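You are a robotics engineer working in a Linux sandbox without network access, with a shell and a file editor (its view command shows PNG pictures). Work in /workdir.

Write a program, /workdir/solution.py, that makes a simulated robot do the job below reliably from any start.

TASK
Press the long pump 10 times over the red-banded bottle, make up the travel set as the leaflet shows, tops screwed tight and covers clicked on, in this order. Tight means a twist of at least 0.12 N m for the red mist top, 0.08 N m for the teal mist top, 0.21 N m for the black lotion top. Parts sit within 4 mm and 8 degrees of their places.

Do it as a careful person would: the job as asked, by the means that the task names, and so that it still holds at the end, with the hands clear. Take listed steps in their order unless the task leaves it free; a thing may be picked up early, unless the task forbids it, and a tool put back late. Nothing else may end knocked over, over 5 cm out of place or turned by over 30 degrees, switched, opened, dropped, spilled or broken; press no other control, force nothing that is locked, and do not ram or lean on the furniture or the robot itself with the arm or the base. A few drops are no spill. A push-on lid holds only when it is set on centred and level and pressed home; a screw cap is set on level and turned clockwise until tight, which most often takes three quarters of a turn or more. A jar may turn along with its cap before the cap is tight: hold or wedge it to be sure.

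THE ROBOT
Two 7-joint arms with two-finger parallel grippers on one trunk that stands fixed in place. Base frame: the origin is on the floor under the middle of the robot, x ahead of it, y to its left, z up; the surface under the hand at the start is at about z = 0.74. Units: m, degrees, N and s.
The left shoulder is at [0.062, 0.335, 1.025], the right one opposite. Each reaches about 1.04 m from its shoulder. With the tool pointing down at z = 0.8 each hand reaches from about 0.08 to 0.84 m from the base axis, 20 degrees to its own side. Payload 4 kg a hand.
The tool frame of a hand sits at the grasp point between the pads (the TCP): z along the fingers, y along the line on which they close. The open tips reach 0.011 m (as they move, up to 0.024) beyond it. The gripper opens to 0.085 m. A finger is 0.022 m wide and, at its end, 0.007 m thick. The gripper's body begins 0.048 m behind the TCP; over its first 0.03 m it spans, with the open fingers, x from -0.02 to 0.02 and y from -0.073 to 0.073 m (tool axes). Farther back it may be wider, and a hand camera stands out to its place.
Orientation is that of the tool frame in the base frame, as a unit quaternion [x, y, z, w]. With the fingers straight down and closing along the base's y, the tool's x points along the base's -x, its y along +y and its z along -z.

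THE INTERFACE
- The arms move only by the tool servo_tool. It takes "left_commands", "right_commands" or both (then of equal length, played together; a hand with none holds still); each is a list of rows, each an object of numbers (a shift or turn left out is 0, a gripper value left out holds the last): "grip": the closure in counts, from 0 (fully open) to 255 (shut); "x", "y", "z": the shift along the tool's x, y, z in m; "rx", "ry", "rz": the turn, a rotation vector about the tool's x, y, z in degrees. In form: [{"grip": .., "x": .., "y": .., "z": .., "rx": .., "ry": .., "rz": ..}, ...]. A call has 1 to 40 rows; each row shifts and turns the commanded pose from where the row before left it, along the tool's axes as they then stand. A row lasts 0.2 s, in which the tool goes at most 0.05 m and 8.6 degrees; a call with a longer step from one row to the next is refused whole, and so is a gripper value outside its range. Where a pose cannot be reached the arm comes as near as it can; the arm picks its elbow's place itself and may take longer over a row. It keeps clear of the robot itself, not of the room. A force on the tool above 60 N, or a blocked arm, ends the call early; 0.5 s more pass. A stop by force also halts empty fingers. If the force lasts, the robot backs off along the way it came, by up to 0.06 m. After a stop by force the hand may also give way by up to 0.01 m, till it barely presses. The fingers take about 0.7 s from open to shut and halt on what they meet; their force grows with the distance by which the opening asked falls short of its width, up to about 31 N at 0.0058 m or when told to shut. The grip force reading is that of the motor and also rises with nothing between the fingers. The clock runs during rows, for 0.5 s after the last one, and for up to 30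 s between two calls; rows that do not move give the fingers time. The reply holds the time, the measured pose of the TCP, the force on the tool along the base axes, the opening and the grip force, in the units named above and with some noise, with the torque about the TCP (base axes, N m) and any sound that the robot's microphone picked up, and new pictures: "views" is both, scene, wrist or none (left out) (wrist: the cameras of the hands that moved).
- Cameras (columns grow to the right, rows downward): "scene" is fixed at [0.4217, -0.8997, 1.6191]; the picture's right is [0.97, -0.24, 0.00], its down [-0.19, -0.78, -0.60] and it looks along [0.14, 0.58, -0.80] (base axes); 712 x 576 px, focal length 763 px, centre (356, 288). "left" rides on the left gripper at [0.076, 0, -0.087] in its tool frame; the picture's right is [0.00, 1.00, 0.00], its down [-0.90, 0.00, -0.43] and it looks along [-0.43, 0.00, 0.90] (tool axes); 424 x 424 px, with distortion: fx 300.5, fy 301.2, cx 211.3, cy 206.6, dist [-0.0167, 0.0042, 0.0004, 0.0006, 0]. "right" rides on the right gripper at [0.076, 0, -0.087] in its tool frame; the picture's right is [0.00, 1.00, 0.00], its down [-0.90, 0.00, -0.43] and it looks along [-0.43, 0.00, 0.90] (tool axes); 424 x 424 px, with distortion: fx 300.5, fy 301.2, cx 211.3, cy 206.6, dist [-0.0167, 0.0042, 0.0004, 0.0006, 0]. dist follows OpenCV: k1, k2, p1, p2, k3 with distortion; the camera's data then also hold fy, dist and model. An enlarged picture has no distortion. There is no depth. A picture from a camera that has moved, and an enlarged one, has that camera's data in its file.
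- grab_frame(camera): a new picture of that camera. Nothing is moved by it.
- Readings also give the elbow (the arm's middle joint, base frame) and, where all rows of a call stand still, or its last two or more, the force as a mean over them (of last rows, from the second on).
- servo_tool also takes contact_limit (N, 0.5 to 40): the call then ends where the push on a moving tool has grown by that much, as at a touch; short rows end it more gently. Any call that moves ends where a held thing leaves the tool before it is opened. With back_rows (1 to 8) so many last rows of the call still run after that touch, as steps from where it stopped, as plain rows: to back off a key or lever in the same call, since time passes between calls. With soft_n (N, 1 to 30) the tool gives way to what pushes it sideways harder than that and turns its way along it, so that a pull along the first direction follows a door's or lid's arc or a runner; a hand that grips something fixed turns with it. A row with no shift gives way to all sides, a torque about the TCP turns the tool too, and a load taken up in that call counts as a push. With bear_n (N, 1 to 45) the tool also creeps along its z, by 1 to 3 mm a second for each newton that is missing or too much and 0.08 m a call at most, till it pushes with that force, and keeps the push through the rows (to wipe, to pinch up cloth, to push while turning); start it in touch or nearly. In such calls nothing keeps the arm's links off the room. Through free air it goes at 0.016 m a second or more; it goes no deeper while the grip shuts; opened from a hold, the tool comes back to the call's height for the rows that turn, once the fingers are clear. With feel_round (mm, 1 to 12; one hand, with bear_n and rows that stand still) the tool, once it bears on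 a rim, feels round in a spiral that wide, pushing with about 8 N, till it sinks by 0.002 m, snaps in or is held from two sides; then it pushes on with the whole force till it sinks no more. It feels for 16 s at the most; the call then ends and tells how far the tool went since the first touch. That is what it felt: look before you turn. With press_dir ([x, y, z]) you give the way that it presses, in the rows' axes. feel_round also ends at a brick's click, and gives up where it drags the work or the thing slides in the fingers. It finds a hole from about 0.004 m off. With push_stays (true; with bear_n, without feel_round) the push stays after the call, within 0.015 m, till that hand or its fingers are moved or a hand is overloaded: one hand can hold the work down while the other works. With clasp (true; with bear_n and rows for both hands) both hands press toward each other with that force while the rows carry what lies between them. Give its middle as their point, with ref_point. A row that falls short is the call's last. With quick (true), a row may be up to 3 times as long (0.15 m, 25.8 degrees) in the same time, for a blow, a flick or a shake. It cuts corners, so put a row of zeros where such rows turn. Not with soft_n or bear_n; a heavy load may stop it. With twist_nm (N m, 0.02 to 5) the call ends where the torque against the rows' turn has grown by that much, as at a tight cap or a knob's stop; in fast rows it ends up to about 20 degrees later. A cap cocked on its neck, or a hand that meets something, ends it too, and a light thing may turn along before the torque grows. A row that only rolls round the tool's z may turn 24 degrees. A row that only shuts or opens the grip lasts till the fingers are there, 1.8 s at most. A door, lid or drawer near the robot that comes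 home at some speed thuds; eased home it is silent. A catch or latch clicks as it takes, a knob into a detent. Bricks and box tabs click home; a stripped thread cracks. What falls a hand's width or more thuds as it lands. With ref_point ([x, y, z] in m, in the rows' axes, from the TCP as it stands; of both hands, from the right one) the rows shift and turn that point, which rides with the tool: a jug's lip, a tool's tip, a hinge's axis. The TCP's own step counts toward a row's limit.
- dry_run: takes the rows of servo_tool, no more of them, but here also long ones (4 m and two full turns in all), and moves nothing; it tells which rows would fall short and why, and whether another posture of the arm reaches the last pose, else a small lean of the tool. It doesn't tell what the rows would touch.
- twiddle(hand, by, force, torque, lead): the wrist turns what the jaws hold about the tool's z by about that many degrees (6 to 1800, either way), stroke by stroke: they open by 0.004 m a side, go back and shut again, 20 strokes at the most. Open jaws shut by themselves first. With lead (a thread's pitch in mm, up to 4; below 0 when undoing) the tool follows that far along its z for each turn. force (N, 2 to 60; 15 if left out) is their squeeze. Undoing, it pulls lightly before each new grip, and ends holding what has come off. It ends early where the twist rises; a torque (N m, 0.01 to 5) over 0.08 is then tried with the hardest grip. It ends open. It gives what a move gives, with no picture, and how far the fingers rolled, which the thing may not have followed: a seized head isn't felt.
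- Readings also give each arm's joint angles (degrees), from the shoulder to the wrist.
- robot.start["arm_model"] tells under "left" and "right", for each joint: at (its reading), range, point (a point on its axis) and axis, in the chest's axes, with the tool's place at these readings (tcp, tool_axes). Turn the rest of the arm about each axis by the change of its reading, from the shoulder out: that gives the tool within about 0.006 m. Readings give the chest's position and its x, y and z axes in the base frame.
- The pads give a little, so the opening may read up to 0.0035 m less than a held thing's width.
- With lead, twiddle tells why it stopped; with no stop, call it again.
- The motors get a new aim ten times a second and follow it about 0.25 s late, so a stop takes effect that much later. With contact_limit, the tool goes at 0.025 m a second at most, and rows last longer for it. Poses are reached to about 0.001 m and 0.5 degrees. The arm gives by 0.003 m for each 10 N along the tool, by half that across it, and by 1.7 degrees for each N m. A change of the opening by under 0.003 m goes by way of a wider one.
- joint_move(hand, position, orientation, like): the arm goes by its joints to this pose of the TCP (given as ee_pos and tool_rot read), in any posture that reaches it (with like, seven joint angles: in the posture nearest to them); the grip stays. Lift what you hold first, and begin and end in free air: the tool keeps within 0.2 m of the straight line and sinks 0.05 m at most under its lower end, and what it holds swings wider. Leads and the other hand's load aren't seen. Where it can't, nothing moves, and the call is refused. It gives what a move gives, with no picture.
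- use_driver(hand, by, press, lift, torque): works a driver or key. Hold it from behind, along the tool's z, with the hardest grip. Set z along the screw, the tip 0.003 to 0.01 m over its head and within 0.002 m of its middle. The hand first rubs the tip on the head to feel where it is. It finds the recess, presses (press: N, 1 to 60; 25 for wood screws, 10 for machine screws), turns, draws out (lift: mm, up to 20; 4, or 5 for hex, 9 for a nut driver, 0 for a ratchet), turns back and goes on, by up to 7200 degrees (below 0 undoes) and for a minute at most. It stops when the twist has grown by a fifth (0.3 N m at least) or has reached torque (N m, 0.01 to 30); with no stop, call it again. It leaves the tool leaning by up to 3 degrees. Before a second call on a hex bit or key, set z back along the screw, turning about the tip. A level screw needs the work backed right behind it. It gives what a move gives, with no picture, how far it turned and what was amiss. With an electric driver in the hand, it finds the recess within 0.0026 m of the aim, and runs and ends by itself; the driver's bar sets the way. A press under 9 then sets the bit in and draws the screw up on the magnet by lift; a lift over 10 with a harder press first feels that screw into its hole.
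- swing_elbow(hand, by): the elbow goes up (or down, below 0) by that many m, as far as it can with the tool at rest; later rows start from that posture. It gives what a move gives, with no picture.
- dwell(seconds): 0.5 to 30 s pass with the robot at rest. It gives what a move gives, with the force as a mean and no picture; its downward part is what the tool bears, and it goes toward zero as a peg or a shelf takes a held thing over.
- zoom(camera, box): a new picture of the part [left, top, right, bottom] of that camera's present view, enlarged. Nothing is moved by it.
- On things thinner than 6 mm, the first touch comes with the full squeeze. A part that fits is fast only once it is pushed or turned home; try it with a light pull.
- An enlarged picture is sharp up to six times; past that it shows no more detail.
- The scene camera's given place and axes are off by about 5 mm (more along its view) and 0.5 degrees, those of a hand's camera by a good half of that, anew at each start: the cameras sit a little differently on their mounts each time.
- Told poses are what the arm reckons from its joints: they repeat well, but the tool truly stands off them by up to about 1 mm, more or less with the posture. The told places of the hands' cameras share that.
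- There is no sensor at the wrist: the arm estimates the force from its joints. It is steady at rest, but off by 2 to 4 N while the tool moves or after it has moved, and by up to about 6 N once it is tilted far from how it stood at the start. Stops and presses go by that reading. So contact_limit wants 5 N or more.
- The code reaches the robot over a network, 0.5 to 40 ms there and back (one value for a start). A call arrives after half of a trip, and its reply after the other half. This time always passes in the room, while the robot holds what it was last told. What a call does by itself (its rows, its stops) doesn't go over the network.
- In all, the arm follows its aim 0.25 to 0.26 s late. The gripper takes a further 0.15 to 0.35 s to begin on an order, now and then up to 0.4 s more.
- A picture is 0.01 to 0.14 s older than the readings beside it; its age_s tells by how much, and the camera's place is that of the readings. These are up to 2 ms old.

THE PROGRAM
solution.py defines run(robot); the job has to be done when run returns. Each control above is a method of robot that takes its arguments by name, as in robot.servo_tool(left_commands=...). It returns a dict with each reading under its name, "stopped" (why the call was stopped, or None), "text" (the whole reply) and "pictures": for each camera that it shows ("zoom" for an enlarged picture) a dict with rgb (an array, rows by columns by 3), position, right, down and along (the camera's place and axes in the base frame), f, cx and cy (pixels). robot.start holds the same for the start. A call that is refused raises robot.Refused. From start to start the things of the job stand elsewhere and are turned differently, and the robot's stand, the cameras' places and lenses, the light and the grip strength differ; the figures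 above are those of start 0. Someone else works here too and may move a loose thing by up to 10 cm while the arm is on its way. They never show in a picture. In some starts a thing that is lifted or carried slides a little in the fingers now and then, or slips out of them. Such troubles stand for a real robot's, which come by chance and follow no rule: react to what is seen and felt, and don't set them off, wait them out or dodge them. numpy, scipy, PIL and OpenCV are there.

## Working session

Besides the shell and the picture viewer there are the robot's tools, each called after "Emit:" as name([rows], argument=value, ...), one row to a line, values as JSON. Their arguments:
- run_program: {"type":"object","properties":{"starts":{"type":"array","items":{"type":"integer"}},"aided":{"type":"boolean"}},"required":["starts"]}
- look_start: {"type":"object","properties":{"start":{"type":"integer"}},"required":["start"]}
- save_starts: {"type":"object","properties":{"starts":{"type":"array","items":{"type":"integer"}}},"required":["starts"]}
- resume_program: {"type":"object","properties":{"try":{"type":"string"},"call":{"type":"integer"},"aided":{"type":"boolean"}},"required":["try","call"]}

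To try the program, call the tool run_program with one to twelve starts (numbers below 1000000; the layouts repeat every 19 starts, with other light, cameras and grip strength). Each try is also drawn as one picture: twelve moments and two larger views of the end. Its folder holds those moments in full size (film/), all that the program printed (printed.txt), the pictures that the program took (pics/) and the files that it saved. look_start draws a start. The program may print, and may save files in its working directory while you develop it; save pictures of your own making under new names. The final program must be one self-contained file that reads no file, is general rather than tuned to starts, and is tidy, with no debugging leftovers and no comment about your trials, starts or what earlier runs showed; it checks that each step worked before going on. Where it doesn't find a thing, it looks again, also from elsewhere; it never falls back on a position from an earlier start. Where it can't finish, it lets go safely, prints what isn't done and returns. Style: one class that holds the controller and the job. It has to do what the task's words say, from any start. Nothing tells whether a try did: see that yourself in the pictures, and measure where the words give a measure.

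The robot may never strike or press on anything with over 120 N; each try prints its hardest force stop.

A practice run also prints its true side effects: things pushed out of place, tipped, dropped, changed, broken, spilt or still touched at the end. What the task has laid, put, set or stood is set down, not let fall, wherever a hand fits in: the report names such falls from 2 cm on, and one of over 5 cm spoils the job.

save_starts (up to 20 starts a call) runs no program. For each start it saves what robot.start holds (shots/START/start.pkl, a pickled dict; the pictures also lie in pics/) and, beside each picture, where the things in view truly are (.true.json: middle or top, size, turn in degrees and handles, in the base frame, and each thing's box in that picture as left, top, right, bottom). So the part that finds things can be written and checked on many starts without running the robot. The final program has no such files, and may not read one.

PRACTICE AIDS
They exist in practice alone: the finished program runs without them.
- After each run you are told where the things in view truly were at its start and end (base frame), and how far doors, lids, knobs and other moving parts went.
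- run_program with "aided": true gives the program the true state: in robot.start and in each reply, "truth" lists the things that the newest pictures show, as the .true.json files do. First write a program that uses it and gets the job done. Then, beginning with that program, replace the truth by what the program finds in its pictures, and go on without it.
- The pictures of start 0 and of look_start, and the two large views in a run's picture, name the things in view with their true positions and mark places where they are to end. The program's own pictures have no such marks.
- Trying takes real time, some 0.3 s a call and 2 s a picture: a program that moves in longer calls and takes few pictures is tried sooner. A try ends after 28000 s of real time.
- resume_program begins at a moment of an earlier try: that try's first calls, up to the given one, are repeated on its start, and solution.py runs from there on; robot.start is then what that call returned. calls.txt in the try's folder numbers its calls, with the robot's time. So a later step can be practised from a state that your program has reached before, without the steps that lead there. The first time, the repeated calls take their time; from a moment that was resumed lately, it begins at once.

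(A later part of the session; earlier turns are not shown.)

Emit:
run_program(starts=[1,3,6,10,14,16], aided=true)

```text
start 1: the program ran to its end; ended at 451 s after 346 calls; force stops 0; side effects: none; picture: runs/029_start1/film.png
truly, at the start (base frame, m): long pump middle [0.685, -0.608, 0.94], slid to -0.0 (shut 0.0, open 0.02); red-banded bottle middle [0.459, -0.363, 0.785], turned -103.0 degrees; bamboo caddy middle [0.65, -0.434, 0.755], turned 153.0 degrees; teal-banded bottle middle [0.409, -0.696, 0.785], turned 130.0 degrees; black-banded bottle middle [0.512, -0.671, 0.785], turned -158.0 degrees; balm jar middle [0.719, -0.11, 0.762], turned -166.0 degrees; red mist top middle [0.662, -0.257, 0.794], turned 174.0 degrees; red cover middle [0.543, -0.244, 0.754], turned -6.0 degrees; teal mist top middle [0.657, -0.304, 0.794], turned 174.0 degrees; teal cover middle [0.569, -0.181, 0.754], turned -6.0 degrees; black lotion top middle [0.667, -0.209, 0.793], turned 174.0 degrees; teal mist button middle [0.657, -0.304, 0.851], slid to -0.0 (shut 0.0, open 0.005); blue arcade button middle [0.52, -0.075, 0.754], turned 0.0 degrees; red arcade button middle [0.52, -0.015, 0.754], turned 0.0 degrees; red mist button middle [0.662, -0.257, 0.851], slid to -0.0 (shut 0.0, open 0.005); long-spouted pump top middle [0.692, -0.62, 0.829], turned -149.0 degrees
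truly, at the end (base frame, m): long pump middle [0.685, -0.608, 0.94], slid to -0.0 (shut 0.0, open 0.02); red-banded bottle middle [0.459, -0.363, 0.785], turned -103.0 degrees; bamboo caddy middle [0.65, -0.434, 0.755], turned 153.0 degrees; teal-banded bottle middle [0.409, -0.696, 0.785], turned 130.0 degrees; black-banded bottle middle [0.512, -0.671, 0.785], turned -158.0 degrees; balm jar middle [0.719, -0.11, 0.762], turned -166.0 degrees; red mist top middle [0.663, -0.256, 0.794], turned -52.0 degrees; red cover middle [0.543, -0.244, 0.754], turned -6.0 degrees; teal mist top middle [0.657, -0.304, 0.794], turned 18.0 degrees; teal cover middle [0.569, -0.181, 0.754], turned -6.0 degrees; black lotion top middle [0.669, -0.207, 0.793], turned -101.0 degrees; teal mist button middle [0.657, -0.304, 0.851], slid to -0.0 (shut 0.0, open 0.005); red mist button middle [0.663, -0.256, 0.851], slid to -0.0 (shut 0.0, open 0.005); black lotion pump middle [0.668, -0.213, 0.851], slid to -0.0 (shut 0.0, open 0.006); drying stand middle [0.662, -0.257, 0.78], turned -96.0 degrees; travel set leaflet middle [0.885, -0.331, 0.873], turned -91.0 degrees
truly, parts that move: long pump slides from 0 (shut) to 20 (open) mm: -0 at the start, -0 to -0 on the way, -0 at the end; teal mist button slides from 0 (shut) to 5 (open) mm: -0 at the start, -0 to -0 on the way, -0 at the end; red mist button slides from 0 (shut) to 5 (open) mm: -0 at the start, -0 to -0 on the way, -0 at the end; black lotion pump slides from 0 (shut) to 6 (open) mm: -0 at the start, -0 to 0.5 on the way, -0 at the end
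recover red top: the red top has been moved
recover black top: the black top has been moved
recover black top: the black top slipped out of the fingers
recover black top: the black top has been moved
recover black top: the black top has been moved
recover black top: the right hand fell short: None
recover black top: the fingers met something on their way to the black top
recover teal top: the teal top has been moved
done

start 3: the program ran to its end; ended at 649 s after 473 calls; force stops 0; side effects: set teal/cap on the floor; picture: runs/029_start3/film.png
truly, at the start (base frame, m): long pump middle [0.791, -0.545, 0.94], slid to -0.0 (shut 0.0, open 0.02); red-banded bottle middle [0.478, -0.535, 0.785], turned -136.0 degrees; bamboo caddy middle [0.612, -0.342, 0.755], turned -97.0 degrees; teal-banded bottle middle [0.464, -0.384, 0.785], turned 33.0 degrees; black-banded bottle middle [0.66, -0.548, 0.785], turned 119.0 degrees; balm jar middle [0.574, -0.562, 0.762], turned -30.0 degrees; red mist top middle [0.724, -0.175, 0.794], turned 179.0 degrees; red cover middle [0.604, -0.172, 0.754], turned -1.0 degrees; teal mist top middle [0.723, -0.223, 0.794], turned 179.0 degrees; teal cover middle [0.626, -0.108, 0.754], turned -1.0 degrees; black lotion top middle [0.725, -0.127, 0.793], turned 179.0 degrees; black lotion pump middle [0.72, -0.127, 0.851], slid to -0.0 (shut 0.0, open 0.006); blue arcade button middle [0.57, -0.025, 0.754], turned 0.0 degrees; red arcade button middle [0.57, 0.035, 0.754], turned 0.0 degrees; red mist button middle [0.724, -0.175, 0.851], slid to -0.0 (shut 0.0, open 0.005); yellow arcade button middle [0.63, -0.025, 0.754], turned 0.0 degrees
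truly, at the end (base frame, m): long pump middle [0.791, -0.545, 0.94], slid to -0.0 (shut 0.0, open 0.02); red-banded bottle middle [0.478, -0.535, 0.785], turned -136.0 degrees; bamboo caddy middle [0.612, -0.342, 0.755], turned -97.0 degrees; teal-banded bottle middle [0.464, -0.384, 0.785], turned 33.0 degrees; black-banded bottle middle [0.66, -0.548, 0.785], turned 119.0 degrees; balm jar middle [0.574, -0.562, 0.762], turned -30.0 degrees; red mist top middle [0.725, -0.173, 0.793], turned -165.0 degrees; red cover middle [0.604, -0.172, 0.754], turned -1.0 degrees; teal cover middle [0.626, -0.108, 0.754], turned -1.0 degrees; black lotion top middle [0.727, -0.127, 0.793], turned -79.0 degrees; long-spouted pump top middle [0.803, -0.552, 0.829], turned -119.0 degrees; round sanitiser bottle middle [0.803, -0.552, 0.819], turned -119.0 degrees; red mist button middle [0.725, -0.173, 0.851], slid to -0.0 (shut 0.0, open 0.005); black lotion pump middle [0.728, -0.132, 0.851], slid to -0.0 (shut 0.0, open 0.006); travel set leaflet middle [0.896, -0.237, 0.873], turned -85.0 degrees; drying stand middle [0.725, -0.174, 0.78], turned -91.0 degrees
truly, parts that move: long pump slides from 0 (shut) to 20 (open) mm: -0 at the start, -0 to -0 on the way, -0 at the end; black lotion pump slides from 0 (shut) to 6 (open) mm: -0 at the start, -0 to -0 on the way, -0 at the end; red mist button slides from 0 (shut) to 5 (open) mm: -0 at the start, -0 to -0 on the way, -0 at the end; teal mist button slides from 0 (shut) to 5 (open) mm: -0 at the start, -0 to -0 on the way, -0 at the end
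recover red top: the red top has been moved
recover black top: the black top has been moved
recover black top: the spout of the lotion top does not show
back black top: the spout of the lotion top does not show
back black top: 'NoneType' object is not subscriptable
back black top: 'NoneType' object is not subscriptable
back black top: 'NoneType' object is not subscriptable
back black top: 'NoneType' object is not subscriptable
back black top: 'NoneType' object is not subscriptable
recover teal top: the teal top is not to be found
recover teal top: the teal top is not to be found
recover teal top: the teal top is not to be found
recover teal top: the teal top is not to be found
recover teal top: the teal top is not to be found
recover teal top: the teal top is not to be found
done

start 6: the program ran to its end; ended at 418 s after 318 calls; force stops 0; side effects: none; picture: runs/029_start6/film.png
truly, at the start (base frame, m): long pump middle [0.741, -0.533, 0.94], slid to -0.0 (shut 0.0, open 0.02); red-banded bottle middle [0.486, -0.503, 0.785], turned -96.0 degrees; bamboo caddy middle [0.487, -0.347, 0.755], turned 120.0 degrees; teal-banded bottle middle [0.672, -0.459, 0.785], turned 108.0 degrees; black-banded bottle middle [0.758, -0.406, 0.785], turned -21.0 degrees; balm jar middle [0.734, -0.693, 0.762], turned 160.0 degrees; red mist top middle [0.729, -0.251, 0.794], turned 168.0 degrees; red cover middle [0.612, -0.227, 0.754], turned -12.0 degrees; teal mist top middle [0.72, -0.298, 0.794], turned 168.0 degrees; teal cover middle [0.644, -0.168, 0.754], turned -12.0 degrees; black lotion top middle [0.739, -0.204, 0.793], turned 168.0 degrees; red arcade button middle [0.57, -0.015, 0.754], turned 0.0 degrees; blue arcade button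 middle [0.57, -0.075, 0.754], turned 0.0 degrees; red arcade button middle [0.63, -0.015, 0.754], turned 0.0 degrees; yellow arcade button middle [0.63, -0.075, 0.754], turned 0.0 degrees
truly, at the end (base frame, m): long pump middle [0.741, -0.533, 0.94], slid to -0.0 (shut 0.0, open 0.02); red-banded bottle middle [0.486, -0.503, 0.785], turned -96.0 degrees; bamboo caddy middle [0.487, -0.347, 0.755], turned 120.0 degrees; teal-banded bottle middle [0.672, -0.459, 0.785], turned 108.0 degrees; black-banded bottle middle [0.758, -0.406, 0.785], turned -21.0 degrees; balm jar middle [0.734, -0.693, 0.762], turned 160.0 degrees; red mist top middle [0.728, -0.252, 0.794], turned 3.0 degrees; red cover middle [0.612, -0.227, 0.754], turned -12.0 degrees; teal mist top middle [0.719, -0.298, 0.794], turned 154.0 degrees; teal cover middle [0.644, -0.168, 0.754], turned -12.0 degrees; black lotion top middle [0.74, -0.204, 0.793], turned -108.0 degrees; teal mist button middle [0.719, -0.298, 0.851], slid to -0.0 (shut 0.0, open 0.005); red mist button middle [0.728, -0.252, 0.851], slid to -0.0 (shut 0.0, open 0.005); black lotion pump middle [0.738, -0.209, 0.851], slid to -0.0 (shut 0.0, open 0.006); drying stand middle [0.729, -0.252, 0.78], turned -102.0 degrees; travel set leaflet middle [0.926, -0.292, 0.873], turned -90.0 degrees
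truly, parts that move: long pump slides from 0 (shut) to 20 (open) mm: -0 at the start, -0 to -0 on the way, -0 at the end; teal mist button slides from 0 (shut) to 5 (open) mm: -0 at the start, -0 to -0 on the way, -0 at the end; red mist button slides from 0 (shut) to 5 (open) mm: -0 at the start, -0 to -0 on the way, -0 at the end; black lotion pump slides from 0 (shut) to 6 (open) mm: -0 at the start, -0 to -0 on the way, -0 at the end
recover red top: the red top has been moved
first fetch: the black top has been moved
first fetch: the black top has been moved
first fetch: the black top has been moved
first fetch: the black top has been moved
recover black top: the black top has been moved
recover black top: the right hand fell short: None
back black top: the right hand fell short: None
back black top: 'NoneType' object is not subscriptable
back black top: 'NoneType' object is not subscriptable
back black top: 'NoneType' object is not subscriptable
back black top: 'NoneType' object is not subscriptable
back black top: 'NoneType' object is not subscriptable
recover teal top: the teal top has been moved
done

start 10: the program ran to its end; ended at 339 s after 253 calls; force stops 0; side effects: none; picture: runs/029_start10/film.png
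truly, at the start (base frame, m): long pump middle [0.743, -0.581, 0.94], slid to -0.0 (shut 0.0, open 0.02); red-banded bottle middle [0.753, -0.369, 0.785], turned -172.0 degrees; bamboo caddy middle [0.612, -0.376, 0.755], turned -84.0 degrees; teal-banded bottle middle [0.502, -0.37, 0.785], turned -124.0 degrees; black-banded bottle middle [0.702, -0.393, 0.785], turned -94.0 degrees; balm jar middle [0.509, -0.455, 0.762], turned -21.0 degrees; red mist top middle [0.701, -0.135, 0.794], turned -174.0 degrees; red cover middle [0.582, -0.147, 0.754], turned 6.0 degrees; teal mist top middle [0.706, -0.183, 0.794], turned -174.0 degrees; teal cover middle [0.595, -0.08, 0.754], turned 6.0 degrees; black lotion top middle [0.697, -0.087, 0.793], turned -174.0 degrees
truly, at the end (base frame, m): long pump middle [0.743, -0.581, 0.94], slid to -0.0 (shut 0.0, open 0.02); red-banded bottle middle [0.753, -0.369, 0.785], turned -172.0 degrees; bamboo caddy middle [0.612, -0.376, 0.755], turned -84.0 degrees; black-banded bottle middle [0.702, -0.393, 0.785], turned -94.0 degrees; balm jar middle [0.509, -0.455, 0.762], turned -21.0 degrees; red mist top middle [0.701, -0.134, 0.794], turned 5.0 degrees; red cover middle [0.582, -0.147, 0.754], turned 6.0 degrees; teal mist top middle [0.705, -0.183, 0.794], turned -112.0 degrees; teal cover middle [0.595, -0.08, 0.754], turned 6.0 degrees; black lotion top middle [0.696, -0.087, 0.793], turned -175.0 degrees; teal mist button middle [0.705, -0.183, 0.851], slid to -0.0 (shut 0.0, open 0.005); red mist button middle [0.701, -0.134, 0.851], slid to -0.0 (shut 0.0, open 0.005); black lotion pump middle [0.691, -0.088, 0.851], slid to -0.0 (shut 0.0, open 0.006); drying stand middle [0.701, -0.135, 0.78], turned -84.0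 degrees; travel set leaflet middle [0.908, -0.252, 0.873], turned -97.0 degrees; green arcade button middle [0.69, -0.025, 0.754], turned 0.0 degrees
truly, parts that move: long pump slides from 0 (shut) to 20 (open) mm: -0 at the start, -0 to -0 on the way, -0 at the end; teal mist button slides from 0 (shut) to 5 (open) mm: -0 at the start, -0 to -0 on the way, -0 at the end; red mist button slides from 0 (shut) to 5 (open) mm: -0 at the start, -0 to -0 on the way, -0 at the end; black lotion pump slides from 0 (shut) to 6 (open) mm: -0 at the start, -0 to -0 on the way, -0 at the end
recover red top: the red top has been moved
first fetch: the black top has been moved
first fetch: the black top has been moved
first fetch: the black top has been moved
first fetch: the black top has been moved
first fetch: the black top has been moved
first fetch: the black top has been moved
recover teal top: the teal top has been moved
done

start 14: the program ran to its end; ended at 401 s after 264 calls; force stops 0; side effects: none; picture: runs/029_start14/film.png
truly, at the start (base frame, m): long pump middle [0.687, -0.676, 0.94], slid to -0.0 (shut 0.0, open 0.02); red-banded bottle middle [0.491, -0.744, 0.785], turned 4.0 degrees; bamboo caddy middle [0.561, -0.411, 0.755], turned 99.0 degrees; teal-banded bottle middle [0.443, -0.477, 0.785], turned -77.0 degrees; black-banded bottle middle [0.611, -0.577, 0.785], turned -85.0 degrees; balm jar middle [0.424, -0.403, 0.762], turned 169.0 degrees; red mist top middle [0.665, -0.271, 0.794], turned 180.0 degrees; red cover middle [0.545, -0.27, 0.754], turned 0.0 degrees; teal mist top middle [0.665, -0.319, 0.794], turned 180.0 degrees; teal cover middle [0.566, -0.205, 0.754], turned 0.0 degrees; black lotion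 top middle [0.666, -0.223, 0.793], turned 180.0 degrees; red arcade button middle [0.52, -0.065, 0.754], turned 0.0 degrees; blue arcade button middle [0.52, -0.125, 0.754], turned 0.0 degrees; red arcade button middle [0.58, -0.065, 0.754], turned 0.0 degrees; black lotion pump middle [0.66, -0.223, 0.851], slid to -0.0 (shut 0.0, open 0.006); teal mist button middle [0.665, -0.319, 0.851], slid to -0.0 (shut 0.0, open 0.005)
truly, at the end (base frame, m): long pump middle [0.687, -0.676, 0.94], slid to -0.0 (shut 0.0, open 0.02); red-banded bottle middle [0.491, -0.744, 0.785], turned 4.0 degrees; bamboo caddy middle [0.561, -0.411, 0.755], turned 99.0 degrees; teal-banded bottle middle [0.443, -0.477, 0.785], turned -77.0 degrees; black-banded bottle middle [0.611, -0.577, 0.785], turned -85.0 degrees; balm jar middle [0.424, -0.403, 0.762], turned 169.0 degrees; red mist top middle [0.672, -0.531, 0.752], turned 99.0 degrees; red cover middle [0.546, -0.27, 0.754], turned -1.0 degrees; teal mist top middle [0.562, -0.304, 0.774], turned -116.0 degrees; teal cover middle [0.566, -0.205, 0.754], turned 0.0 degrees; black lotion top middle [0.666, -0.223, 0.793], turned -40.0 degrees; teal mist button middle [0.518, -0.277, 0.748], slid to -0.0 (shut 0.0, open 0.005); black lotion pump middle [0.67, -0.226, 0.851], slid to -0.0 (shut 0.0, open 0.006); drying stand middle [0.665, -0.271, 0.78], turned -90.0 degrees; blue arcade button middle [0.52, -0.125, 0.754], turned 0.0 degrees; yellow arcade button middle [0.58, -0.125, 0.754], turned 0.0 degrees
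truly, parts that move: long pump slides from 0 (shut) to 20 (open) mm: -0 at the start, -0 to -0 on the way, -0 at the end; black lotion pump slides from 0 (shut) to 6 (open) mm: -0 at the start, -0 to -0 on the way, -0 at the end; teal mist button slides from 0 (shut) to 5 (open) mm: -0 at the start, -0 to -0 on the way, -0 at the end; red mist button slides from 0 (shut) to 5 (open) mm: -0 at the start, -0 to -0 on the way, -0 at the end
recover red top: the red top has been moved
recover red top: the right hand has no clear way
recover red top: the right hand has no clear way
recover red top: the right hand has no clear way
recover red top: the right hand has no clear way
recover red top: the right hand has no clear way
recover black top: the black top has been moved
recover black top: the spout of the lotion top does not show
recover teal top: the teal top has been moved
recover teal top: the teal top has been moved
recover teal top: the right hand has no clear way
recover teal top: the right hand has no clear way
recover teal top: the right hand has no clear way
recover teal top: the right hand has no clear way
done

start 16: the program ran to its end; ended at 846 s after 537 calls; force stops 0; side effects: none; picture: runs/029_start16/film.png
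truly, at the start (base frame, m): long pump middle [0.668, -0.506, 0.94], slid to -0.0 (shut 0.0, open 0.02); red-banded bottle middle [0.529, -0.569, 0.785], turned -90.0 degrees; bamboo caddy middle [0.48, -0.321, 0.755], turned -135.0 degrees; teal-banded bottle middle [0.643, -0.303, 0.785], turned -16.0 degrees; black-banded bottle middle [0.719, -0.399, 0.785], turned -169.0 degrees; balm jar middle [0.705, -0.309, 0.762], turned 162.0 degrees; red mist top middle [0.67, -0.165, 0.794], turned 180.0 degrees; red cover middle [0.55, -0.165, 0.754], turned 0.0 degrees; teal mist top middle [0.67, -0.213, 0.794], turned 180.0 degrees; teal cover middle [0.57, -0.1, 0.754], turned 0.0 degrees; black lotion top middle [0.67, -0.117, 0.793], turned 180.0 degrees
truly, at the end (base frame, m): long pump middle [0.67, -0.503, 0.94], slid to -0.0 (shut 0.0, open 0.02); red-banded bottle middle [0.529, -0.569, 0.785], turned -90.0 degrees; bamboo caddy middle [0.48, -0.321, 0.755], turned -135.0 degrees; teal-banded bottle middle [0.643, -0.303, 0.785], turned -16.0 degrees; black-banded bottle middle [0.719, -0.399, 0.785], turned -169.0 degrees; balm jar middle [0.705, -0.309, 0.762], turned 162.0 degrees; red mist top middle [0.678, -0.165, 0.794], turned -12.0 degrees; red cover middle [0.55, -0.165, 0.754], turned 0.0 degrees; teal mist top middle [0.674, -0.211, 0.794], turned 176.0 degrees; teal cover middle [0.57, -0.1, 0.754], turned 0.0 degrees; black lotion top middle [0.652, -0.143, 0.832], turned 108.0 degrees; red mist button middle [0.678, -0.165, 0.851], slid to -0.0 (shut 0.0, open 0.005); black lotion pump middle [0.707, -0.125, 0.826], slid to -0.0 (shut 0.0, open 0.006); teal mist button middle [0.674, -0.211, 0.851], slid to -0.0 (shut 0.0, open 0.005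); green arcade button middle [0.64, -0.025, 0.754], turned 0.0 degrees; drying stand middle [0.676, -0.163, 0.78], turned -95.0 degrees
truly, parts that move: long pump slides from 0 (shut) to 20 (open) mm: -0 at the start, -0 to -0 on the way, -0 at the end; teal mist button slides from 0 (shut) to 5 (open) mm: -0 at the start, -0 to -0 on the way, -0 at the end; red mist button slides from 0 (shut) to 5 (open) mm: -0 at the start, -0 to -0 on the way, -0 at the end; black lotion pump slides from 0 (shut) to 6 (open) mm: -0 at the start, -0 to -0 on the way, -0 at the end
recover red top: the red top has been moved
first fetch: the black top has been moved
first fetch: the black top has been moved
first fetch: the black top has been moved
recover black top: the black top has been moved
recover black top: the black top did not go in
recover black top: the black top did not go in
recover black top: the black top did not go in
recover black top: the black top did not go in
recover black top: the black top did not go in
back black top: the black top did not go in
back black top: the black top did not go in
back black top: the black top did not go in
back black top: the black top did not go in
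back black top: the black top did not go in
back black top: the black top did not go in
first fetch: the black top did not go in
first fetch: the black top did not go in
first fetch: the black top did not go in
first fetch: the black top did not go in
first fetch: the black top did not go in
first fetch: the black top did not go in
recover teal top: the black top met something on its way down
recover teal top: the black top met something on its way down
recover teal top: the black top met something on its way down
recover teal top: the black top met something on its way down
recover teal top: the black top met something on its way down
recover teal top: the spout of the lotion top does not show
done
```

```bash
cd /workdir && cp sol_026.py solution.py; for s in 10 6; do echo "--- $s"; grep -v '^  #' runs/029_start$s/log.txt | cut -c1-190 | sed -n '12,75p'; done
```

```text
--- 10
    spot True fit 0.29 red bottle err [-0.4 -0. ] tilt 0 z [0.74, 0.831]/0.7396 yaw -172.0/0 (age 0)
== drop red top
    spot True fit 0.94 red top err [-0.5  0.2] tilt 0 z [0.747, 0.84]/0.8196 yaw -174.0/-174 (age 0)
      ~ IN HAND red mist top [-137.8   19.2   93.3] [0.417, -0.12, 0.757] yaw -160.0 tilt 98
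      ~ IN HAND red mist top [-0.5  5.1  4.8] [0.412, -0.119, 0.752] yaw -161.0 tilt 90
the red top slipped out of the fingers
== recover red top
    spot False fit 0.00 red top err [  25.1 -152.2] tilt 90 z [0.738, 0.765]/0.8196 yaw -161.0/-174 (age 0)
    lying 3 fit 0.76 [  0.4207  -0.1439   0.7513 289.6257   0.6489] err [-0.  -0.5 -1. ] slope 0 age 0
    spot True fit 0.08 red top err [  8.7 -24.9] tilt 90 z [0.738, 0.765]/0.7513 yaw -161.0/-70 (age 0)
!!! recover red top: the red top has been moved
    lying 3 fit 0.70 [  0.4207  -0.1435   0.7512 290.0459  -0.6385] err [-0.2 -0.1 -0.5] slope 0 age 0
    spot True fit 0.00 red top err [  8.7 -24.5] tilt 90 z [0.738, 0.765]/0.7512 yaw -161.0/-70 (age 0)
      ~ IN HAND red mist top [1.  1.3 0.6] [0.701, -0.133, 0.885] yaw 19.0 tilt 1
    lined up red top err [0.6 0.5] tilt 1 z [0.824, 0.918]/0.8970 yaw 19.0/90 (age 0) pitch 40.638493226843366 foot [0.0019 0.     0.0262]
    lower left -0.0013 red top err [ 1.3 -0.5] tilt 1 z [0.752, 0.846]/0.8253 yaw 19.0/90 (age 0)
      ~ red mist top [0.701, -0.133, 0.799] -> [0.702, -0.134, 0.794] yaw 18.0 tilt 0
    released red top err [0.3 0.6] tilt 0 z [0.747, 0.84]/0.8196 yaw 18.0/90 (age 0)
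    spot True fit 0.95 red top err [-1.1  0.9] tilt 0 z [0.747, 0.84]/0.8196 yaw 18.0/90 (age 0)
RECOVERED red top True red top err [0.9 0.5] tilt 0 z [0.832, 0.926]/0.9045 yaw 16.0/90 (age 0)
    lined up red top err [1.  0.5] tilt 0 z [0.824, 0.918]/0.8972 yaw 6.0/80 (age 0) pitch 10.0 foot [0.0017 0.     0.0279]
    lower left -0.0049 red top err [0.4 0.8] tilt 0 z [0.749, 0.842]/0.8217 yaw 6.0/80 (age 0)
    released red top err [1.3 0.6] tilt 0 z [0.747, 0.84]/0.8196 yaw 5.0/80 (age 0)
BACK red top err [1.3 0.6] tilt 0 z [0.747, 0.84]/0.8196 yaw 5.0/80 (age 0)
== drop black top
    spot True fit 0.47 black top err [-8.8 -5.3] tilt 0 z [0.747, 0.838]/0.8196 yaw -174.0/-174 (age 0)
!!! first fetch: the black top has been moved
    spot False fit 0.26 black top err [-8.8 -5.3] tilt 0 z [0.747, 0.838]/0.8196 yaw -174.0/-174 (age 0)
    spot True fit 0.60 black top err [-0.3 -0.3] tilt 0 z [0.747, 0.838]/0.8196 yaw -174.0/-174 (age 0)
!!! first fetch: the black top has been moved
    spot True fit 0.49 black top err [-8.4 -5.6] tilt 0 z [0.747, 0.838]/0.8196 yaw -174.0/-174 (age 0)
!!! first fetch: the black top has been moved
    spot False fit 0.26 black top err [-8.4 -5.6] tilt 0 z [0.747, 0.838]/0.8196 yaw -174.0/-174 (age 0)
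    spot True fit 0.57 black top err [-0.3 -0.2] tilt 0 z [0.747, 0.838]/0.8196 yaw -174.0/-174 (age 0)
!!! first fetch: the black top has been moved
    spot True fit 0.50 black top err [-8.7 -5.6] tilt 0 z [0.747, 0.838]/0.8196 yaw -174.0/-174 (age 0)
!!! first fetch: the black top has been moved
    spot False fit 0.26 black top err [-8.7 -5.6] tilt 0 z [0.747, 0.838]/0.8196 yaw -174.0/-174 (age 0)
    spot True fit 0.55 black top err [-0.3 -0.4] tilt 0 z [0.747, 0.838]/0.8196 yaw -174.0/-174 (age 0)
!!! first fetch: the black top has been moved
Traceback (most recent call last):
  File "solution.py", line 1643, in run
    job.travel(job.carrying(goal['place']-d,job.table+h,job.goal_yaws(dict(goal,base=job.table+h),YAWS)))
                                                        ~~~~~~~~~~~~~^^^^^^^^^^^^^^^^^^^^^^^^^^^^^^^^^^
  File "solution.py", line 1034, in goal_yaws
    name = self.held['name']
           ~~~~~~~~~^^^^^^^^
TypeError: 'NoneType' object is not subscriptable

== drop teal top
    spot True fit 0.94 teal top err [-1.1  0.3] tilt 0 z [0.747, 0.84]/0.8196 yaw -174.0/-174 (age 0)
      ~ IN HAND teal mist top [ -6.1   0.4 131.5] [0.468, -0.275, 0.753] yaw -125.0 tilt 92
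the teal top slipped out of the fingers
== recover teal top
    spot False fit 0.00 teal top err [ -2.1 -30.8] tilt 90 z [0.735, 0.768]/0.8196 yaw -127.0/-174 (age 0)
    lying 3 fit 0.66 [  0.4872  -0.2891   0.7498 323.9013  -2.5479] err [-0.8  0.2 -1.1] slope 0 age 0
    spot True fit 0.21 teal top err [ 20.2 -15.1] tilt 90 z [0.735, 0.768]/0.7498 yaw -127.0/-36 (age 0)
!!! recover teal top: the teal top has been moved
    lying 3 fit 0.64 [  0.4875  -0.2893   0.7498 324.0003  -3.1943] err [-0.5 -0.1 -0.8] slope 0 age 0
    spot True fit 0.00 teal top err [ 20.5 -15.3] tilt 90 z [0.735, 0.768]/0.7498 yaw -127.0/-36 (age 0)
      ~ IN HAND teal mist top [-0.8 -1.3 -1. ] [0.704, -0.183, 0.886] yaw -112.0 tilt 3
    lined up teal top err [ 1.7 -0.1] tilt 3 z [0.824, 0.919]/0.8975 yaw -112.0/20 (age 0) pitch -83.1942536247989 foot [-0.0072  0.      0.02  ]
    lower left 0.0023 teal top err [ 2.3 -0.5] tilt 3 z [0.755, 0.851]/0.8288 yaw -111.0/20 (age 0)
      ~ teal mist top [0.703, -0.182, 0.803] -> [0.707, -0.182, 0.794] yaw -111.0 tilt 0
--- 6
== drop red top
    spot True fit 0.73 red top err [-0.7 -1.4] tilt 0 z [0.747, 0.84]/0.8209 yaw 168.0/169 (age 0)
      ~ IN HAND red mist top [-11.1 -20.8 115.8] [0.387, -0.445, 0.752] yaw 151.0 tilt 90
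the red top slipped out of the fingers
== recover red top
    spot False fit 0.00 red top err [ 16.2 -17.7] tilt 90 z [0.737, 0.766]/0.8209 yaw 151.0/169 (age 0)
    lying 3 fit 0.76 [  0.374   -0.4675   0.752  241.9597  -0.1243] err [-0.8  0.4  0. ] slope 0 age 0
    spot True fit 0.13 red top err [-13.  -22.5] tilt 90 z [0.737, 0.766]/0.7520 yaw 151.0/-118 (age 0)
!!! recover red top: the red top has been moved
    lying 3 fit 0.80 [  0.3741  -0.4676   0.7515 242.1917  -1.0498] err [-0.7  0.4  0. ] slope 0 age 0
    spot True fit 0.00 red top err [-12.9 -22.6] tilt 90 z [0.737, 0.766]/0.7515 yaw 151.0/-118 (age 0)
      ~ IN HAND red mist top [-0.6 -0.2  0.4] [0.728, -0.251, 0.885] yaw 5.0 tilt 1
    lined up red top err [ 0.5 -0.4] tilt 1 z [0.826, 0.92]/0.8986 yaw 5.0/80 (age 0) pitch 36.04984848261654 foot [0.0005 0.     0.0275]
    lower left -0.0042 red top err [-0.2 -0.4] tilt 1 z [0.751, 0.845]/0.8237 yaw 5.0/80 (age 0)
      ~ red mist top [0.728, -0.252, 0.798] -> [0.728, -0.253, 0.794] yaw 5.0 tilt 0
    released red top err [-0.2  0.8] tilt 0 z [0.747, 0.84]/0.8209 yaw 5.0/80 (age 0)
    spot True fit 0.82 red top err [-1.2 -0.3] tilt 0 z [0.747, 0.84]/0.8209 yaw 5.0/80 (age 0)
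RECOVERED red top True red top err [-0.3 -1.2] tilt 0 z [0.831, 0.925]/0.9054 yaw 5.0/80 (age 0)
    lined up red top err [-0.1 -0.3] tilt 1 z [0.824, 0.918]/0.8984 yaw 4.0/80 (age 0) pitch -10.0 foot [-0.0018 -0.      0.0282]
    lower left -0.0051 red top err [-0.2 -0.8] tilt 0 z [0.749, 0.842]/0.8228 yaw 4.0/80 (age 0)
    released red top err [-0.2 -0.2] tilt 0 z [0.747, 0.84]/0.8209 yaw 3.0/80 (age 0)
BACK red top err [-0.2 -0.2] tilt 0 z [0.747, 0.84]/0.8209 yaw 3.0/80 (age 0)
== drop black top
    spot True fit 0.36 black top err [-11.8  -1.4] tilt 0 z [0.747, 0.838]/0.8209 yaw 168.0/169 (age 0)
!!! first fetch: the black top has been moved
    spot True fit 0.42 black top err [-2.  -0.4] tilt 0 z [0.747, 0.838]/0.8209 yaw 168.0/169 (age 0)
!!! first fetch: the black top has been moved
    spot True fit 0.39 black top err [-12.2  -2.1] tilt 0 z [0.747, 0.838]/0.8209 yaw 168.0/169 (age 0)
!!! first fetch: the black top has been moved
    spot False fit 0.32 black top err [-12.2  -2.1] tilt 0 z [0.747, 0.838]/0.8209 yaw 168.0/169 (age 0)
    spot True fit 0.67 black top err [-1.7 -1.3] tilt 0 z [0.747, 0.838]/0.8209 yaw 168.0/169 (age 0)
!!! first fetch: the black top has been moved
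    spot False fit 0.28 black top err [-1.7 -1.3] tilt 0 z [0.747, 0.838]/0.8209 yaw 168.0/169 (age 0)
    spot True fit 0.58 black top err [-2.  -1.3] tilt 0 z [0.747, 0.838]/0.8209 yaw 168.0/169 (age 0)
      ~ IN HAND black lotion top [-43.  -19.3 134.2] [0.638, -0.495, 0.752] yaw 54.0 tilt 90
the black top slipped out of the fingers
== recover black top
    spot False fit 0.00 black top err [-35.3 -12.8] tilt 90 z [0.737, 0.766]/0.8209 yaw 54.0/170 (age 0)
    lying 3 fit 0.49 [  0.6169  -0.4794   0.7477 144.1142  -5.2427] err [-0.1  0.4 -1.9] slope 0 age 0
    spot True fit 0.14 black top err [-21.1  15.6] tilt 90 z [0.737, 0.766]/0.7477 yaw 54.0/144 (age 0)
!!! recover black top: the black top has been moved
    lying 3 fit 0.46 [  0.6164  -0.4795   0.7485 144.8806  -3.4082] err [-0.4  0.6 -2. ] slope 0 age 0
    spot True fit 0.00 black top err [-21.6  15.5] tilt 90 z [0.737, 0.766]/0.7485 yaw 54.0/145 (age 0)
      ~ IN HAND black lotion top [-0.4 -0.1  0.2] [0.737, -0.204, 0.886] yaw -107.0 tilt 3
    lined up black top err [ 0.4 -1. ] tilt 3 z [0.826, 0.919]/0.8988 yaw -106.0/-30 (age 0) pitch 58.40819241558599 foot [ 0.0026 -0.      0.0278]
    lower left 0.0004 black top err [ 0.8 -0.3] tilt 4 z [0.756, 0.849]/0.8283 yaw -107.0/-30 (age 0)
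      ~ black lotion top [0.737, -0.205, 0.802] -> [0.739, -0.2, 0.796] yaw -96.0 tilt 15
      ~ black lotion top [0.739, -0.2, 0.796] -> [0.738, -0.205, 0.793] yaw -96.0 tilt 0
    released black top err [-0.7 -0.3] tilt 0 z [0.747, 0.838]/0.8209 yaw -96.0/-30 (age 0)
!!! recover black top: the right hand fell short: None
    spot True fit 0.45 black top err [-2.3  0.3] tilt 0 z [0.747, 0.838]/0.8209 yaw -96.0/-30 (age 0)
RECOVERED black top True black top err [-3.2  0.3] tilt 2 z [0.831, 0.924]/0.9050 yaw -80.0/-30 (age 0)
    lined up black top err [-3.2  2.1] tilt 3 z [0.824, 0.917]/0.8985 yaw -100.0/-50 (age 0) pitch 20.0 foot [ 0.0046 -0.      0.0296]
    lower left 0.0020 black top err [-2.9  1.3] tilt 3 z [0.756, 0.849]/0.8299 yaw -100.0/-50 (age 0)
      ~ black lotion top [0.74, -0.206, 0.802] -> [0.74, -0.204, 0.793] yaw -108.0 tilt 0
!!! back black top: the right hand fell short: None
!!! back black top: 'NoneType' object is not subscriptable
!!! back black top: 'NoneType' object is not subscriptable
!!! back black top: 'NoneType' object is not subscriptable
!!! back black top: 'NoneType' object is not subscriptable
!!! back black top: 'NoneType' object is not subscriptable
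BACK black top err [-2.7 -1.3] tilt 0 z [0.747, 0.838]/0.8209 yaw -108.0/-50 (age 0)
== drop teal top
    spot True fit 0.95 teal top err [-1.5 -1.1] tilt 0 z [0.747, 0.84]/0.8209 yaw 168.0/169 (age 0)
```

```bash
cd /workdir && grep -B7 'fell short: None' runs/029_start6/log.txt | cut -c1-200 | head -20;  grep -B5 'fell short: None' runs/029_start1/log.txt | cut -c1-200; for s in 1 14; do echo "--- $s"; grep -v '^  #' runs/029_start$s/log.txt | cut -c1-170 | sed -n '13,90p' | grep -v 'spot \|released\|BACK'; done
```

```text
  #205 277.2 r1  [ 0.7185 -0.1941  0.8449] y330.0 p58.1 F [1.5, 1.1, 1.7] Tz -0.12 g 0.0357 j [175, -75, 115, 96, 127, 95, 56]  
      ~ black lotion top [0.737, -0.205, 0.802] -> [0.739, -0.2, 0.796] yaw -96.0 tilt 15
  #206 278.5 r4  [ 0.673  -0.1694  0.8774] y330.4 p58.1 F [0.7, 0.7, 0.4] Tz -0.09 g 0.0357 j [175, -87, 93, 101, 138, 118, 66]  
      ~ black lotion top [0.739, -0.2, 0.796] -> [0.738, -0.205, 0.793] yaw -96.0 tilt 0
    released black top err [-0.7 -0.3] tilt 0 z [0.747, 0.838]/0.8209 yaw -96.0/-30 (age 0)
  #207 dry right hand would fall short: row 2 (row 2: joint 1 at its end (1 is at the shoulder); short by 0.005 m and 5.0 degrees; another posture of the arm reaches the last pose)
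  #209 279.5 r13  [ 0.6792 -0.183   0.8815] y322.5 p50.2 F [0.1, 1.3, 1.2] Tz -0.08 g 0.0357 j [175, -86, 88, 92, 131, 118, 67]  
!!! recover black top: the right hand fell short: None
--
  #236 299.8 r1 views=wrist [ 0.7331 -0.2016  0.9279] y309.7 p19.8 F [-0.6, -0.3, 1.6] Tz -0.02 g 0.0223 j [175, -72, 92, 51, 94, 101, 86]  
    lined up black top err [-3.2  2.1] tilt 3 z [0.824, 0.917]/0.8985 yaw -100.0/-50 (age 0) pitch 20.0 foot [ 0.0046 -0.      0.0296]
  #237 304.4 r19 conta=6 [ 0.7333 -0.2003  0.8593] y309.6 p20.0 F [-0.4, 0.0, 1.8] Tz 0.0 g 0.0223 j [174, -77, 95, 57, 96, 96, 81] stopped in row 19 (right hand): the force on the tool changed by as 
    lower left 0.0020 black top err [-2.9  1.3] tilt 3 z [0.756, 0.849]/0.8299 yaw -100.0/-50 (age 0)
  #238 305.3 r1  [ 0.7333 -0.2003  0.8592] y309.6 p20.0 F [-0.3, 0.5, 1.2] Tz -0.02 g 0.0357 j [174, -77, 95, 57, 96, 96, 81]  
      ~ black lotion top [0.74, -0.206, 0.802] -> [0.74, -0.204, 0.793] yaw -108.0 tilt 0
  #239 306.4 r4  [ 0.722  -0.1886  0.9028] y309.7 p19.9 F [-0.3, -0.6, 1.4] Tz -0.18 g 0.0357 j [175, -73, 94, 55, 94, 100, 82]  
!!! back black top: the right hand fell short: None
  #266 350.6 r20 conta=6 [ 0.6486 -0.1984  0.8395] y150.4 p-62.9 F [0.1, -2.9, 3.7] Tz 0.64 g 0.0224 j [175, -82, 110, 109, 134, 113, -132]  
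    lower left -0.0033 black top err [-0.7  0. ] tilt 3 z [0.754, 0.847]/0.8242 yaw -104.0/-30 (age 0)
  #267 351.8 r1  [ 0.649  -0.1977  0.839 ] y150.5 p-63.1 F [-0.2, -0.5, 3.3] Tz 0.49 g 0.0352 j [176, -82, 110, 109, 134, 113, -132]  
      ~ black lotion top [0.668, -0.209, 0.8] -> [0.667, -0.207, 0.792] yaw -103.0 tilt 0
  #268 352.5 r4  [ 0.6375 -0.1943  0.8446] y150.4 p-62.5 F [0.2, -2.6, -1.2] Tz 0.38 g 0.0355 j [175, -84, 106, 110, 135, 118, -130]  
!!! recover black top: the right hand fell short: None
--- 1
      ~ IN HAND red mist top [ -8.5 -15.4 139.6] [0.373, -0.374, 0.755] yaw -159.0 tilt 95
      ~ IN HAND red mist top [-0.1  0.2  3. ] [0.373, -0.373, 0.752] yaw -164.0 tilt 90
the red top slipped out of the fingers
== recover red top
    lying 3 fit 0.73 [  0.3804  -0.3971   0.7516 287.3581  -3.2641] err [-0.4  0.6  1. ] slope 0 age 0
!!! recover red top: the red top has been moved
    lying 3 fit 0.72 [  0.3802  -0.3973   0.7519 286.9542  -2.5716] err [-0.4  0.6  1. ] slope 0 age 0
      ~ IN HAND red mist top [ 0.1 -0.   0. ] [0.662, -0.255, 0.886] yaw -49.0 tilt 2
    lined up red top err [ 0.6 -1.6] tilt 3 z [0.826, 0.921]/0.8985 yaw -49.0/80 (age 0) pitch 37.571571970289384 foot [ 0.0011 -0.      0.0268]
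    lower left -0.0044 red top err [ 0.6 -0.7] tilt 2 z [0.75, 0.845]/0.8231 yaw -49.0/80 (age 0)
      ~ red mist top [0.662, -0.255, 0.798] -> [0.662, -0.256, 0.794] yaw -50.0 tilt 0
RECOVERED red top True red top err [-0.5 -0.5] tilt 1 z [0.831, 0.925]/0.9050 yaw -51.0/80 (age 0)
    lined up red top err [-0.5 -0.2] tilt 1 z [0.825, 0.919]/0.8988 yaw -51.0/80 (age 0) pitch 10.0 foot [ 0.0011 -0.      0.0281]
    lower left -0.0060 red top err [-0.3 -1.3] tilt 0 z [0.748, 0.841]/0.8215 yaw -51.0/80 (age 0)
== drop black top
      ~ IN HAND black lotion top [-49.3 -16.9  82.7] [0.464, -0.468, 0.752] yaw 159.0 tilt 91
the black top slipped out of the fingers
== recover black top
    lying 3 fit 0.50 [  0.4539  -0.493    0.7511 249.9708  -0.2811] err [-1.2 -0.5 -0.8] slope 0 age 0
!!! recover black top: the black top has been moved
    lying 3 fit 0.58 [  0.4544  -0.4928   0.7509 250.3154  -1.6452] err [-0.8 -0.3 -0.4] slope 0 age 0
      ~ IN HAND black lotion top [-202.3  -42.4  185.3] [0.61, -0.55, 0.752] yaw -16.0 tilt 90
!!! recover black top: the black top slipped out of the fingers
    lying 3 fit 0.12 [  0.5668  -0.4167   0.7435 193.2175  23.766 ] err [-20.  138.7 -19. ] slope 0 age 0
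    lying 14 fit 0.58 [ 0.6214 -0.5255  0.7483 78.6761  4.0783] err [ 6.3 -0.9 -5.5] slope 0 age 0
!!! recover black top: the black top has been moved
    lying 3 fit 0.51 [ 0.6176 -0.5267  0.7484 74.1894 -4.4522] err [ 0.5 -1.6 -1.6] slope 0 age 0
!!! recover black top: the black top has been moved
    lying 3 fit 0.53 [ 0.6174 -0.5264  0.7492 74.5326 -2.7276] err [ 0.4 -1.5 -1.5] slope 0 age 0
      ~ IN HAND black lotion top [ 1.4 -0.9  0.3] [0.667, -0.208, 0.888] yaw -104.0 tilt 3
    lined up black top err [-0.4  0.1] tilt 3 z [0.829, 0.922]/0.8994 yaw -104.0/-30 (age 0) pitch -62.72760457124551 foot [-0.0039  0.      0.0261]
    lower left -0.0033 black top err [-0.7  0. ] tilt 3 z [0.754, 0.847]/0.8242 yaw -104.0/-30 (age 0)
      ~ black lotion top [0.668, -0.209, 0.8] -> [0.667, -0.207, 0.792] yaw -103.0 tilt 0
!!! recover black top: the right hand fell short: None
!!! recover black top: the fingers met something on their way to the black top
RECOVERED black top False black top err [-2.  1.] tilt 0 z [0.747, 0.838]/0.8205 yaw -101.0/-30 (age 0)
== drop teal top
      ~ IN HAND teal mist top [ 132.9 -123.4   88.9] [0.641, -0.64, 0.755] yaw 22.0 tilt 95
      ~ IN HAND teal mist top [5.  6.  2.1] [0.635, -0.644, 0.752] yaw 25.0 tilt 90
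the teal top slipped out of the fingers
== recover teal top
    lying 3 fit 0.57 [  0.6234  -0.6193   0.7524 117.6522   2.3073] err [ 0.4  1.7 -0.7] slope 0 age 0
!!! recover teal top: the teal top has been moved
    lying 3 fit 0.81 [  0.6248  -0.621    0.7499 115.7345  -0.9379] err [ 1.1 -0.5 -1.7] slope 0 age 0
      ~ IN HAND teal mist top [-0.9  0.  -0.5] [0.657, -0.306, 0.889] yaw 24.0 tilt 1
    lined up teal top err [0.5 0.8] tilt 1 z [0.827, 0.921]/0.8985 yaw 24.0/90 (age 0) pitch 35.93794473211642 foot [-0.0005 -0.      0.0273]
    lower left -0.0041 teal top err [0.5 0.7] tilt 1 z [0.752, 0.846]/0.8234 yaw 24.0/90 (age 0)
      ~ teal mist top [0.657, -0.306, 0.799] -> [0.657, -0.306, 0.794] yaw 23.0 tilt 0
RECOVERED teal top True teal top err [ 0.2 -0.9] tilt 0 z [0.832, 0.926]/0.9059 yaw 22.0/90 (age 0)
    lined up teal top err [-0.4 -1.1] tilt 1 z [0.824, 0.918]/0.8985 yaw 19.0/90 (age 0) pitch 10.0 foot [0.0016 0.     0.0278]
    lower left -0.0047 teal top err [ 0.  -0.3] tilt 0 z [0.749, 0.843]/0.8228 yaw 19.0/90 (age 0)
--- 14
      ~ IN HAND red mist top [  -6.6 -184.   124.3] [0.671, -0.531, 0.754] yaw 93.0 tilt 94
      ~ IN HAND red mist top [ 0.2 -1.3  1.6] [0.672, -0.531, 0.752] yaw 99.0 tilt 90
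the red top slipped out of the fingers
== recover red top
    lying 3 fit 0.52 [  0.6406  -0.5354   0.7557 190.4869   5.2004] err [-5.9  0.3  1.3] slope 0 age 0
!!! recover red top: the red top has been moved
    lying 3 fit 0.74 [  0.6464  -0.5338   0.7505 190.0784  -0.4642] err [ 0.   1.8 -1.3] slope 0 age 0
!!! recover red top: the right hand has no clear way
    lying 3 fit 0.74 [  0.6464  -0.5337   0.7507 189.9359  -1.1603] err [ 0.   1.8 -0.8] slope 0 age 0
!!! recover red top: the right hand has no clear way
    lying 3 fit 0.74 [  0.6462  -0.5337   0.7505 189.9826   0.2852] err [-0.2  1.8 -1.6] slope 0 age 0
!!! recover red top: the right hand has no clear way
    lying 3 fit 0.75 [  0.6465  -0.5337   0.7509 190.1265   0.5152] err [ 0.1  1.9 -1.3] slope 0 age 0
!!! recover red top: the right hand has no clear way
    lying 3 fit 0.75 [  0.6463  -0.5339   0.7509 190.2241   0.4319] err [-0.1  1.8 -1.3] slope 0 age 0
!!! recover red top: the right hand has no clear way
RECOVERED red top False red top err [-25.7  -2.9] tilt 90 z [0.736, 0.768]/0.7509 yaw 99.0/-170 (age 0)
== drop black top
      ~ IN HAND black lotion top [-59.3 -26.3  90.4] [0.397, -0.29, 0.751] yaw -166.0 tilt 80
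the black top slipped out of the fingers
== recover black top
    lying 3 fit 0.40 [  0.3709  -0.2939   0.7539 194.1398  10.3861] err [-1.3  2.3 -1.8] slope 10 age 0
!!! recover black top: the black top has been moved
    lying 3 fit 0.55 [  0.371   -0.2941   0.7543 194.6658  10.9968] err [-1.3  2.3 -1.7] slope 10 age 0
      ~ IN HAND black lotion top [ 0.1  0.1 -0.3] [0.663, -0.221, 0.888] yaw -40.0 tilt 2
    lined up black top err [ 1.3 -1.9] tilt 2 z [0.826, 0.919]/0.8990 yaw -40.0/-40 (age 0) pitch -74.00318855577866 foot [-0.0077 -0.      0.0187]
    lower left -0.0031 black top err [ 0.7 -1.5] tilt 2 z [0.752, 0.844]/0.8244 yaw -40.0/-40 (age 0)
      ~ black lotion top [0.665, -0.222, 0.798] -> [0.665, -0.223, 0.792] yaw -41.0 tilt 0
    lotion -41.0 0.43 true -41.0 caddy 99.0 99.0778753313399
    lotion -40.5 0.47 true -41.0 caddy 99.0 99.0778753313399
!!! recover black top: the spout of the lotion top does not show
RECOVERED black top True black top err [-1.9  1.6] tilt 0 z [0.831, 0.922]/0.9044 yaw -41.0/-40 (age 0)
    lined up black top err [-1.5  1.4] tilt 0 z [0.825, 0.917]/0.8986 yaw -41.0/-40 (age 0) pitch 10.0 foot [ 0.002  -0.      0.0287]
    lower left -0.0046 black top err [-1.8  1. ] tilt 0 z [0.749, 0.841]/0.8229 yaw -40.0/-40 (age 0)
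    lotion -39.0 0.51 true -40.0 caddy 99.0 99.0778753313399
== drop teal top
      ~ IN HAND teal mist top [ -19.3 -105.4  104. ] [0.562, -0.304, 0.774] yaw -116.0 tilt 116
the teal top slipped out of the fingers
== recover teal top
    lying 3 fit 0.53 [  0.5435  -0.2893   0.7603 151.4202 -18.211 ] err [ 3.2  2.9 -5.6] slope -26 age 0
!!! recover teal top: the teal top has been moved
    lying 3 fit 0.69 [  0.5441  -0.2909   0.7631 147.028  -24.7148] err [ 1.9  0.2 -0. ] slope -26 age 0
!!! recover teal top: the teal top has been moved
    lying 3 fit 0.67 [  0.5437  -0.2905   0.7629 147.0963 -24.3707] err [ 1.6  0.7 -0.3] slope -26 age 0
!!! recover teal top: the right hand has no clear way
    lying 3 fit 0.68 [  0.5438  -0.2901   0.7619 146.718  -25.6602] err [ 1.4  1.  -0.8] slope -26 age 0
!!! recover teal top: the right hand has no clear way
    lying 3 fit 0.68 [  0.5441  -0.2908   0.7633 147.1835 -24.1402] err [ 2.   0.3 -0. ] slope -26 age 0
!!! recover teal top: the right hand has no clear way
    lying 3 fit 0.68 [  0.5436  -0.2905   0.7631 147.0736 -24.6665] err [ 1.4  0.6 -0. ] slope -26 age 0
!!! recover teal top: the right hand has no clear way
RECOVERED teal top False teal top err [-18.4  13.5] tilt 116 z [0.741, 0.807]/0.7631 yaw -116.0/147 (age 0)
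!!! done
```

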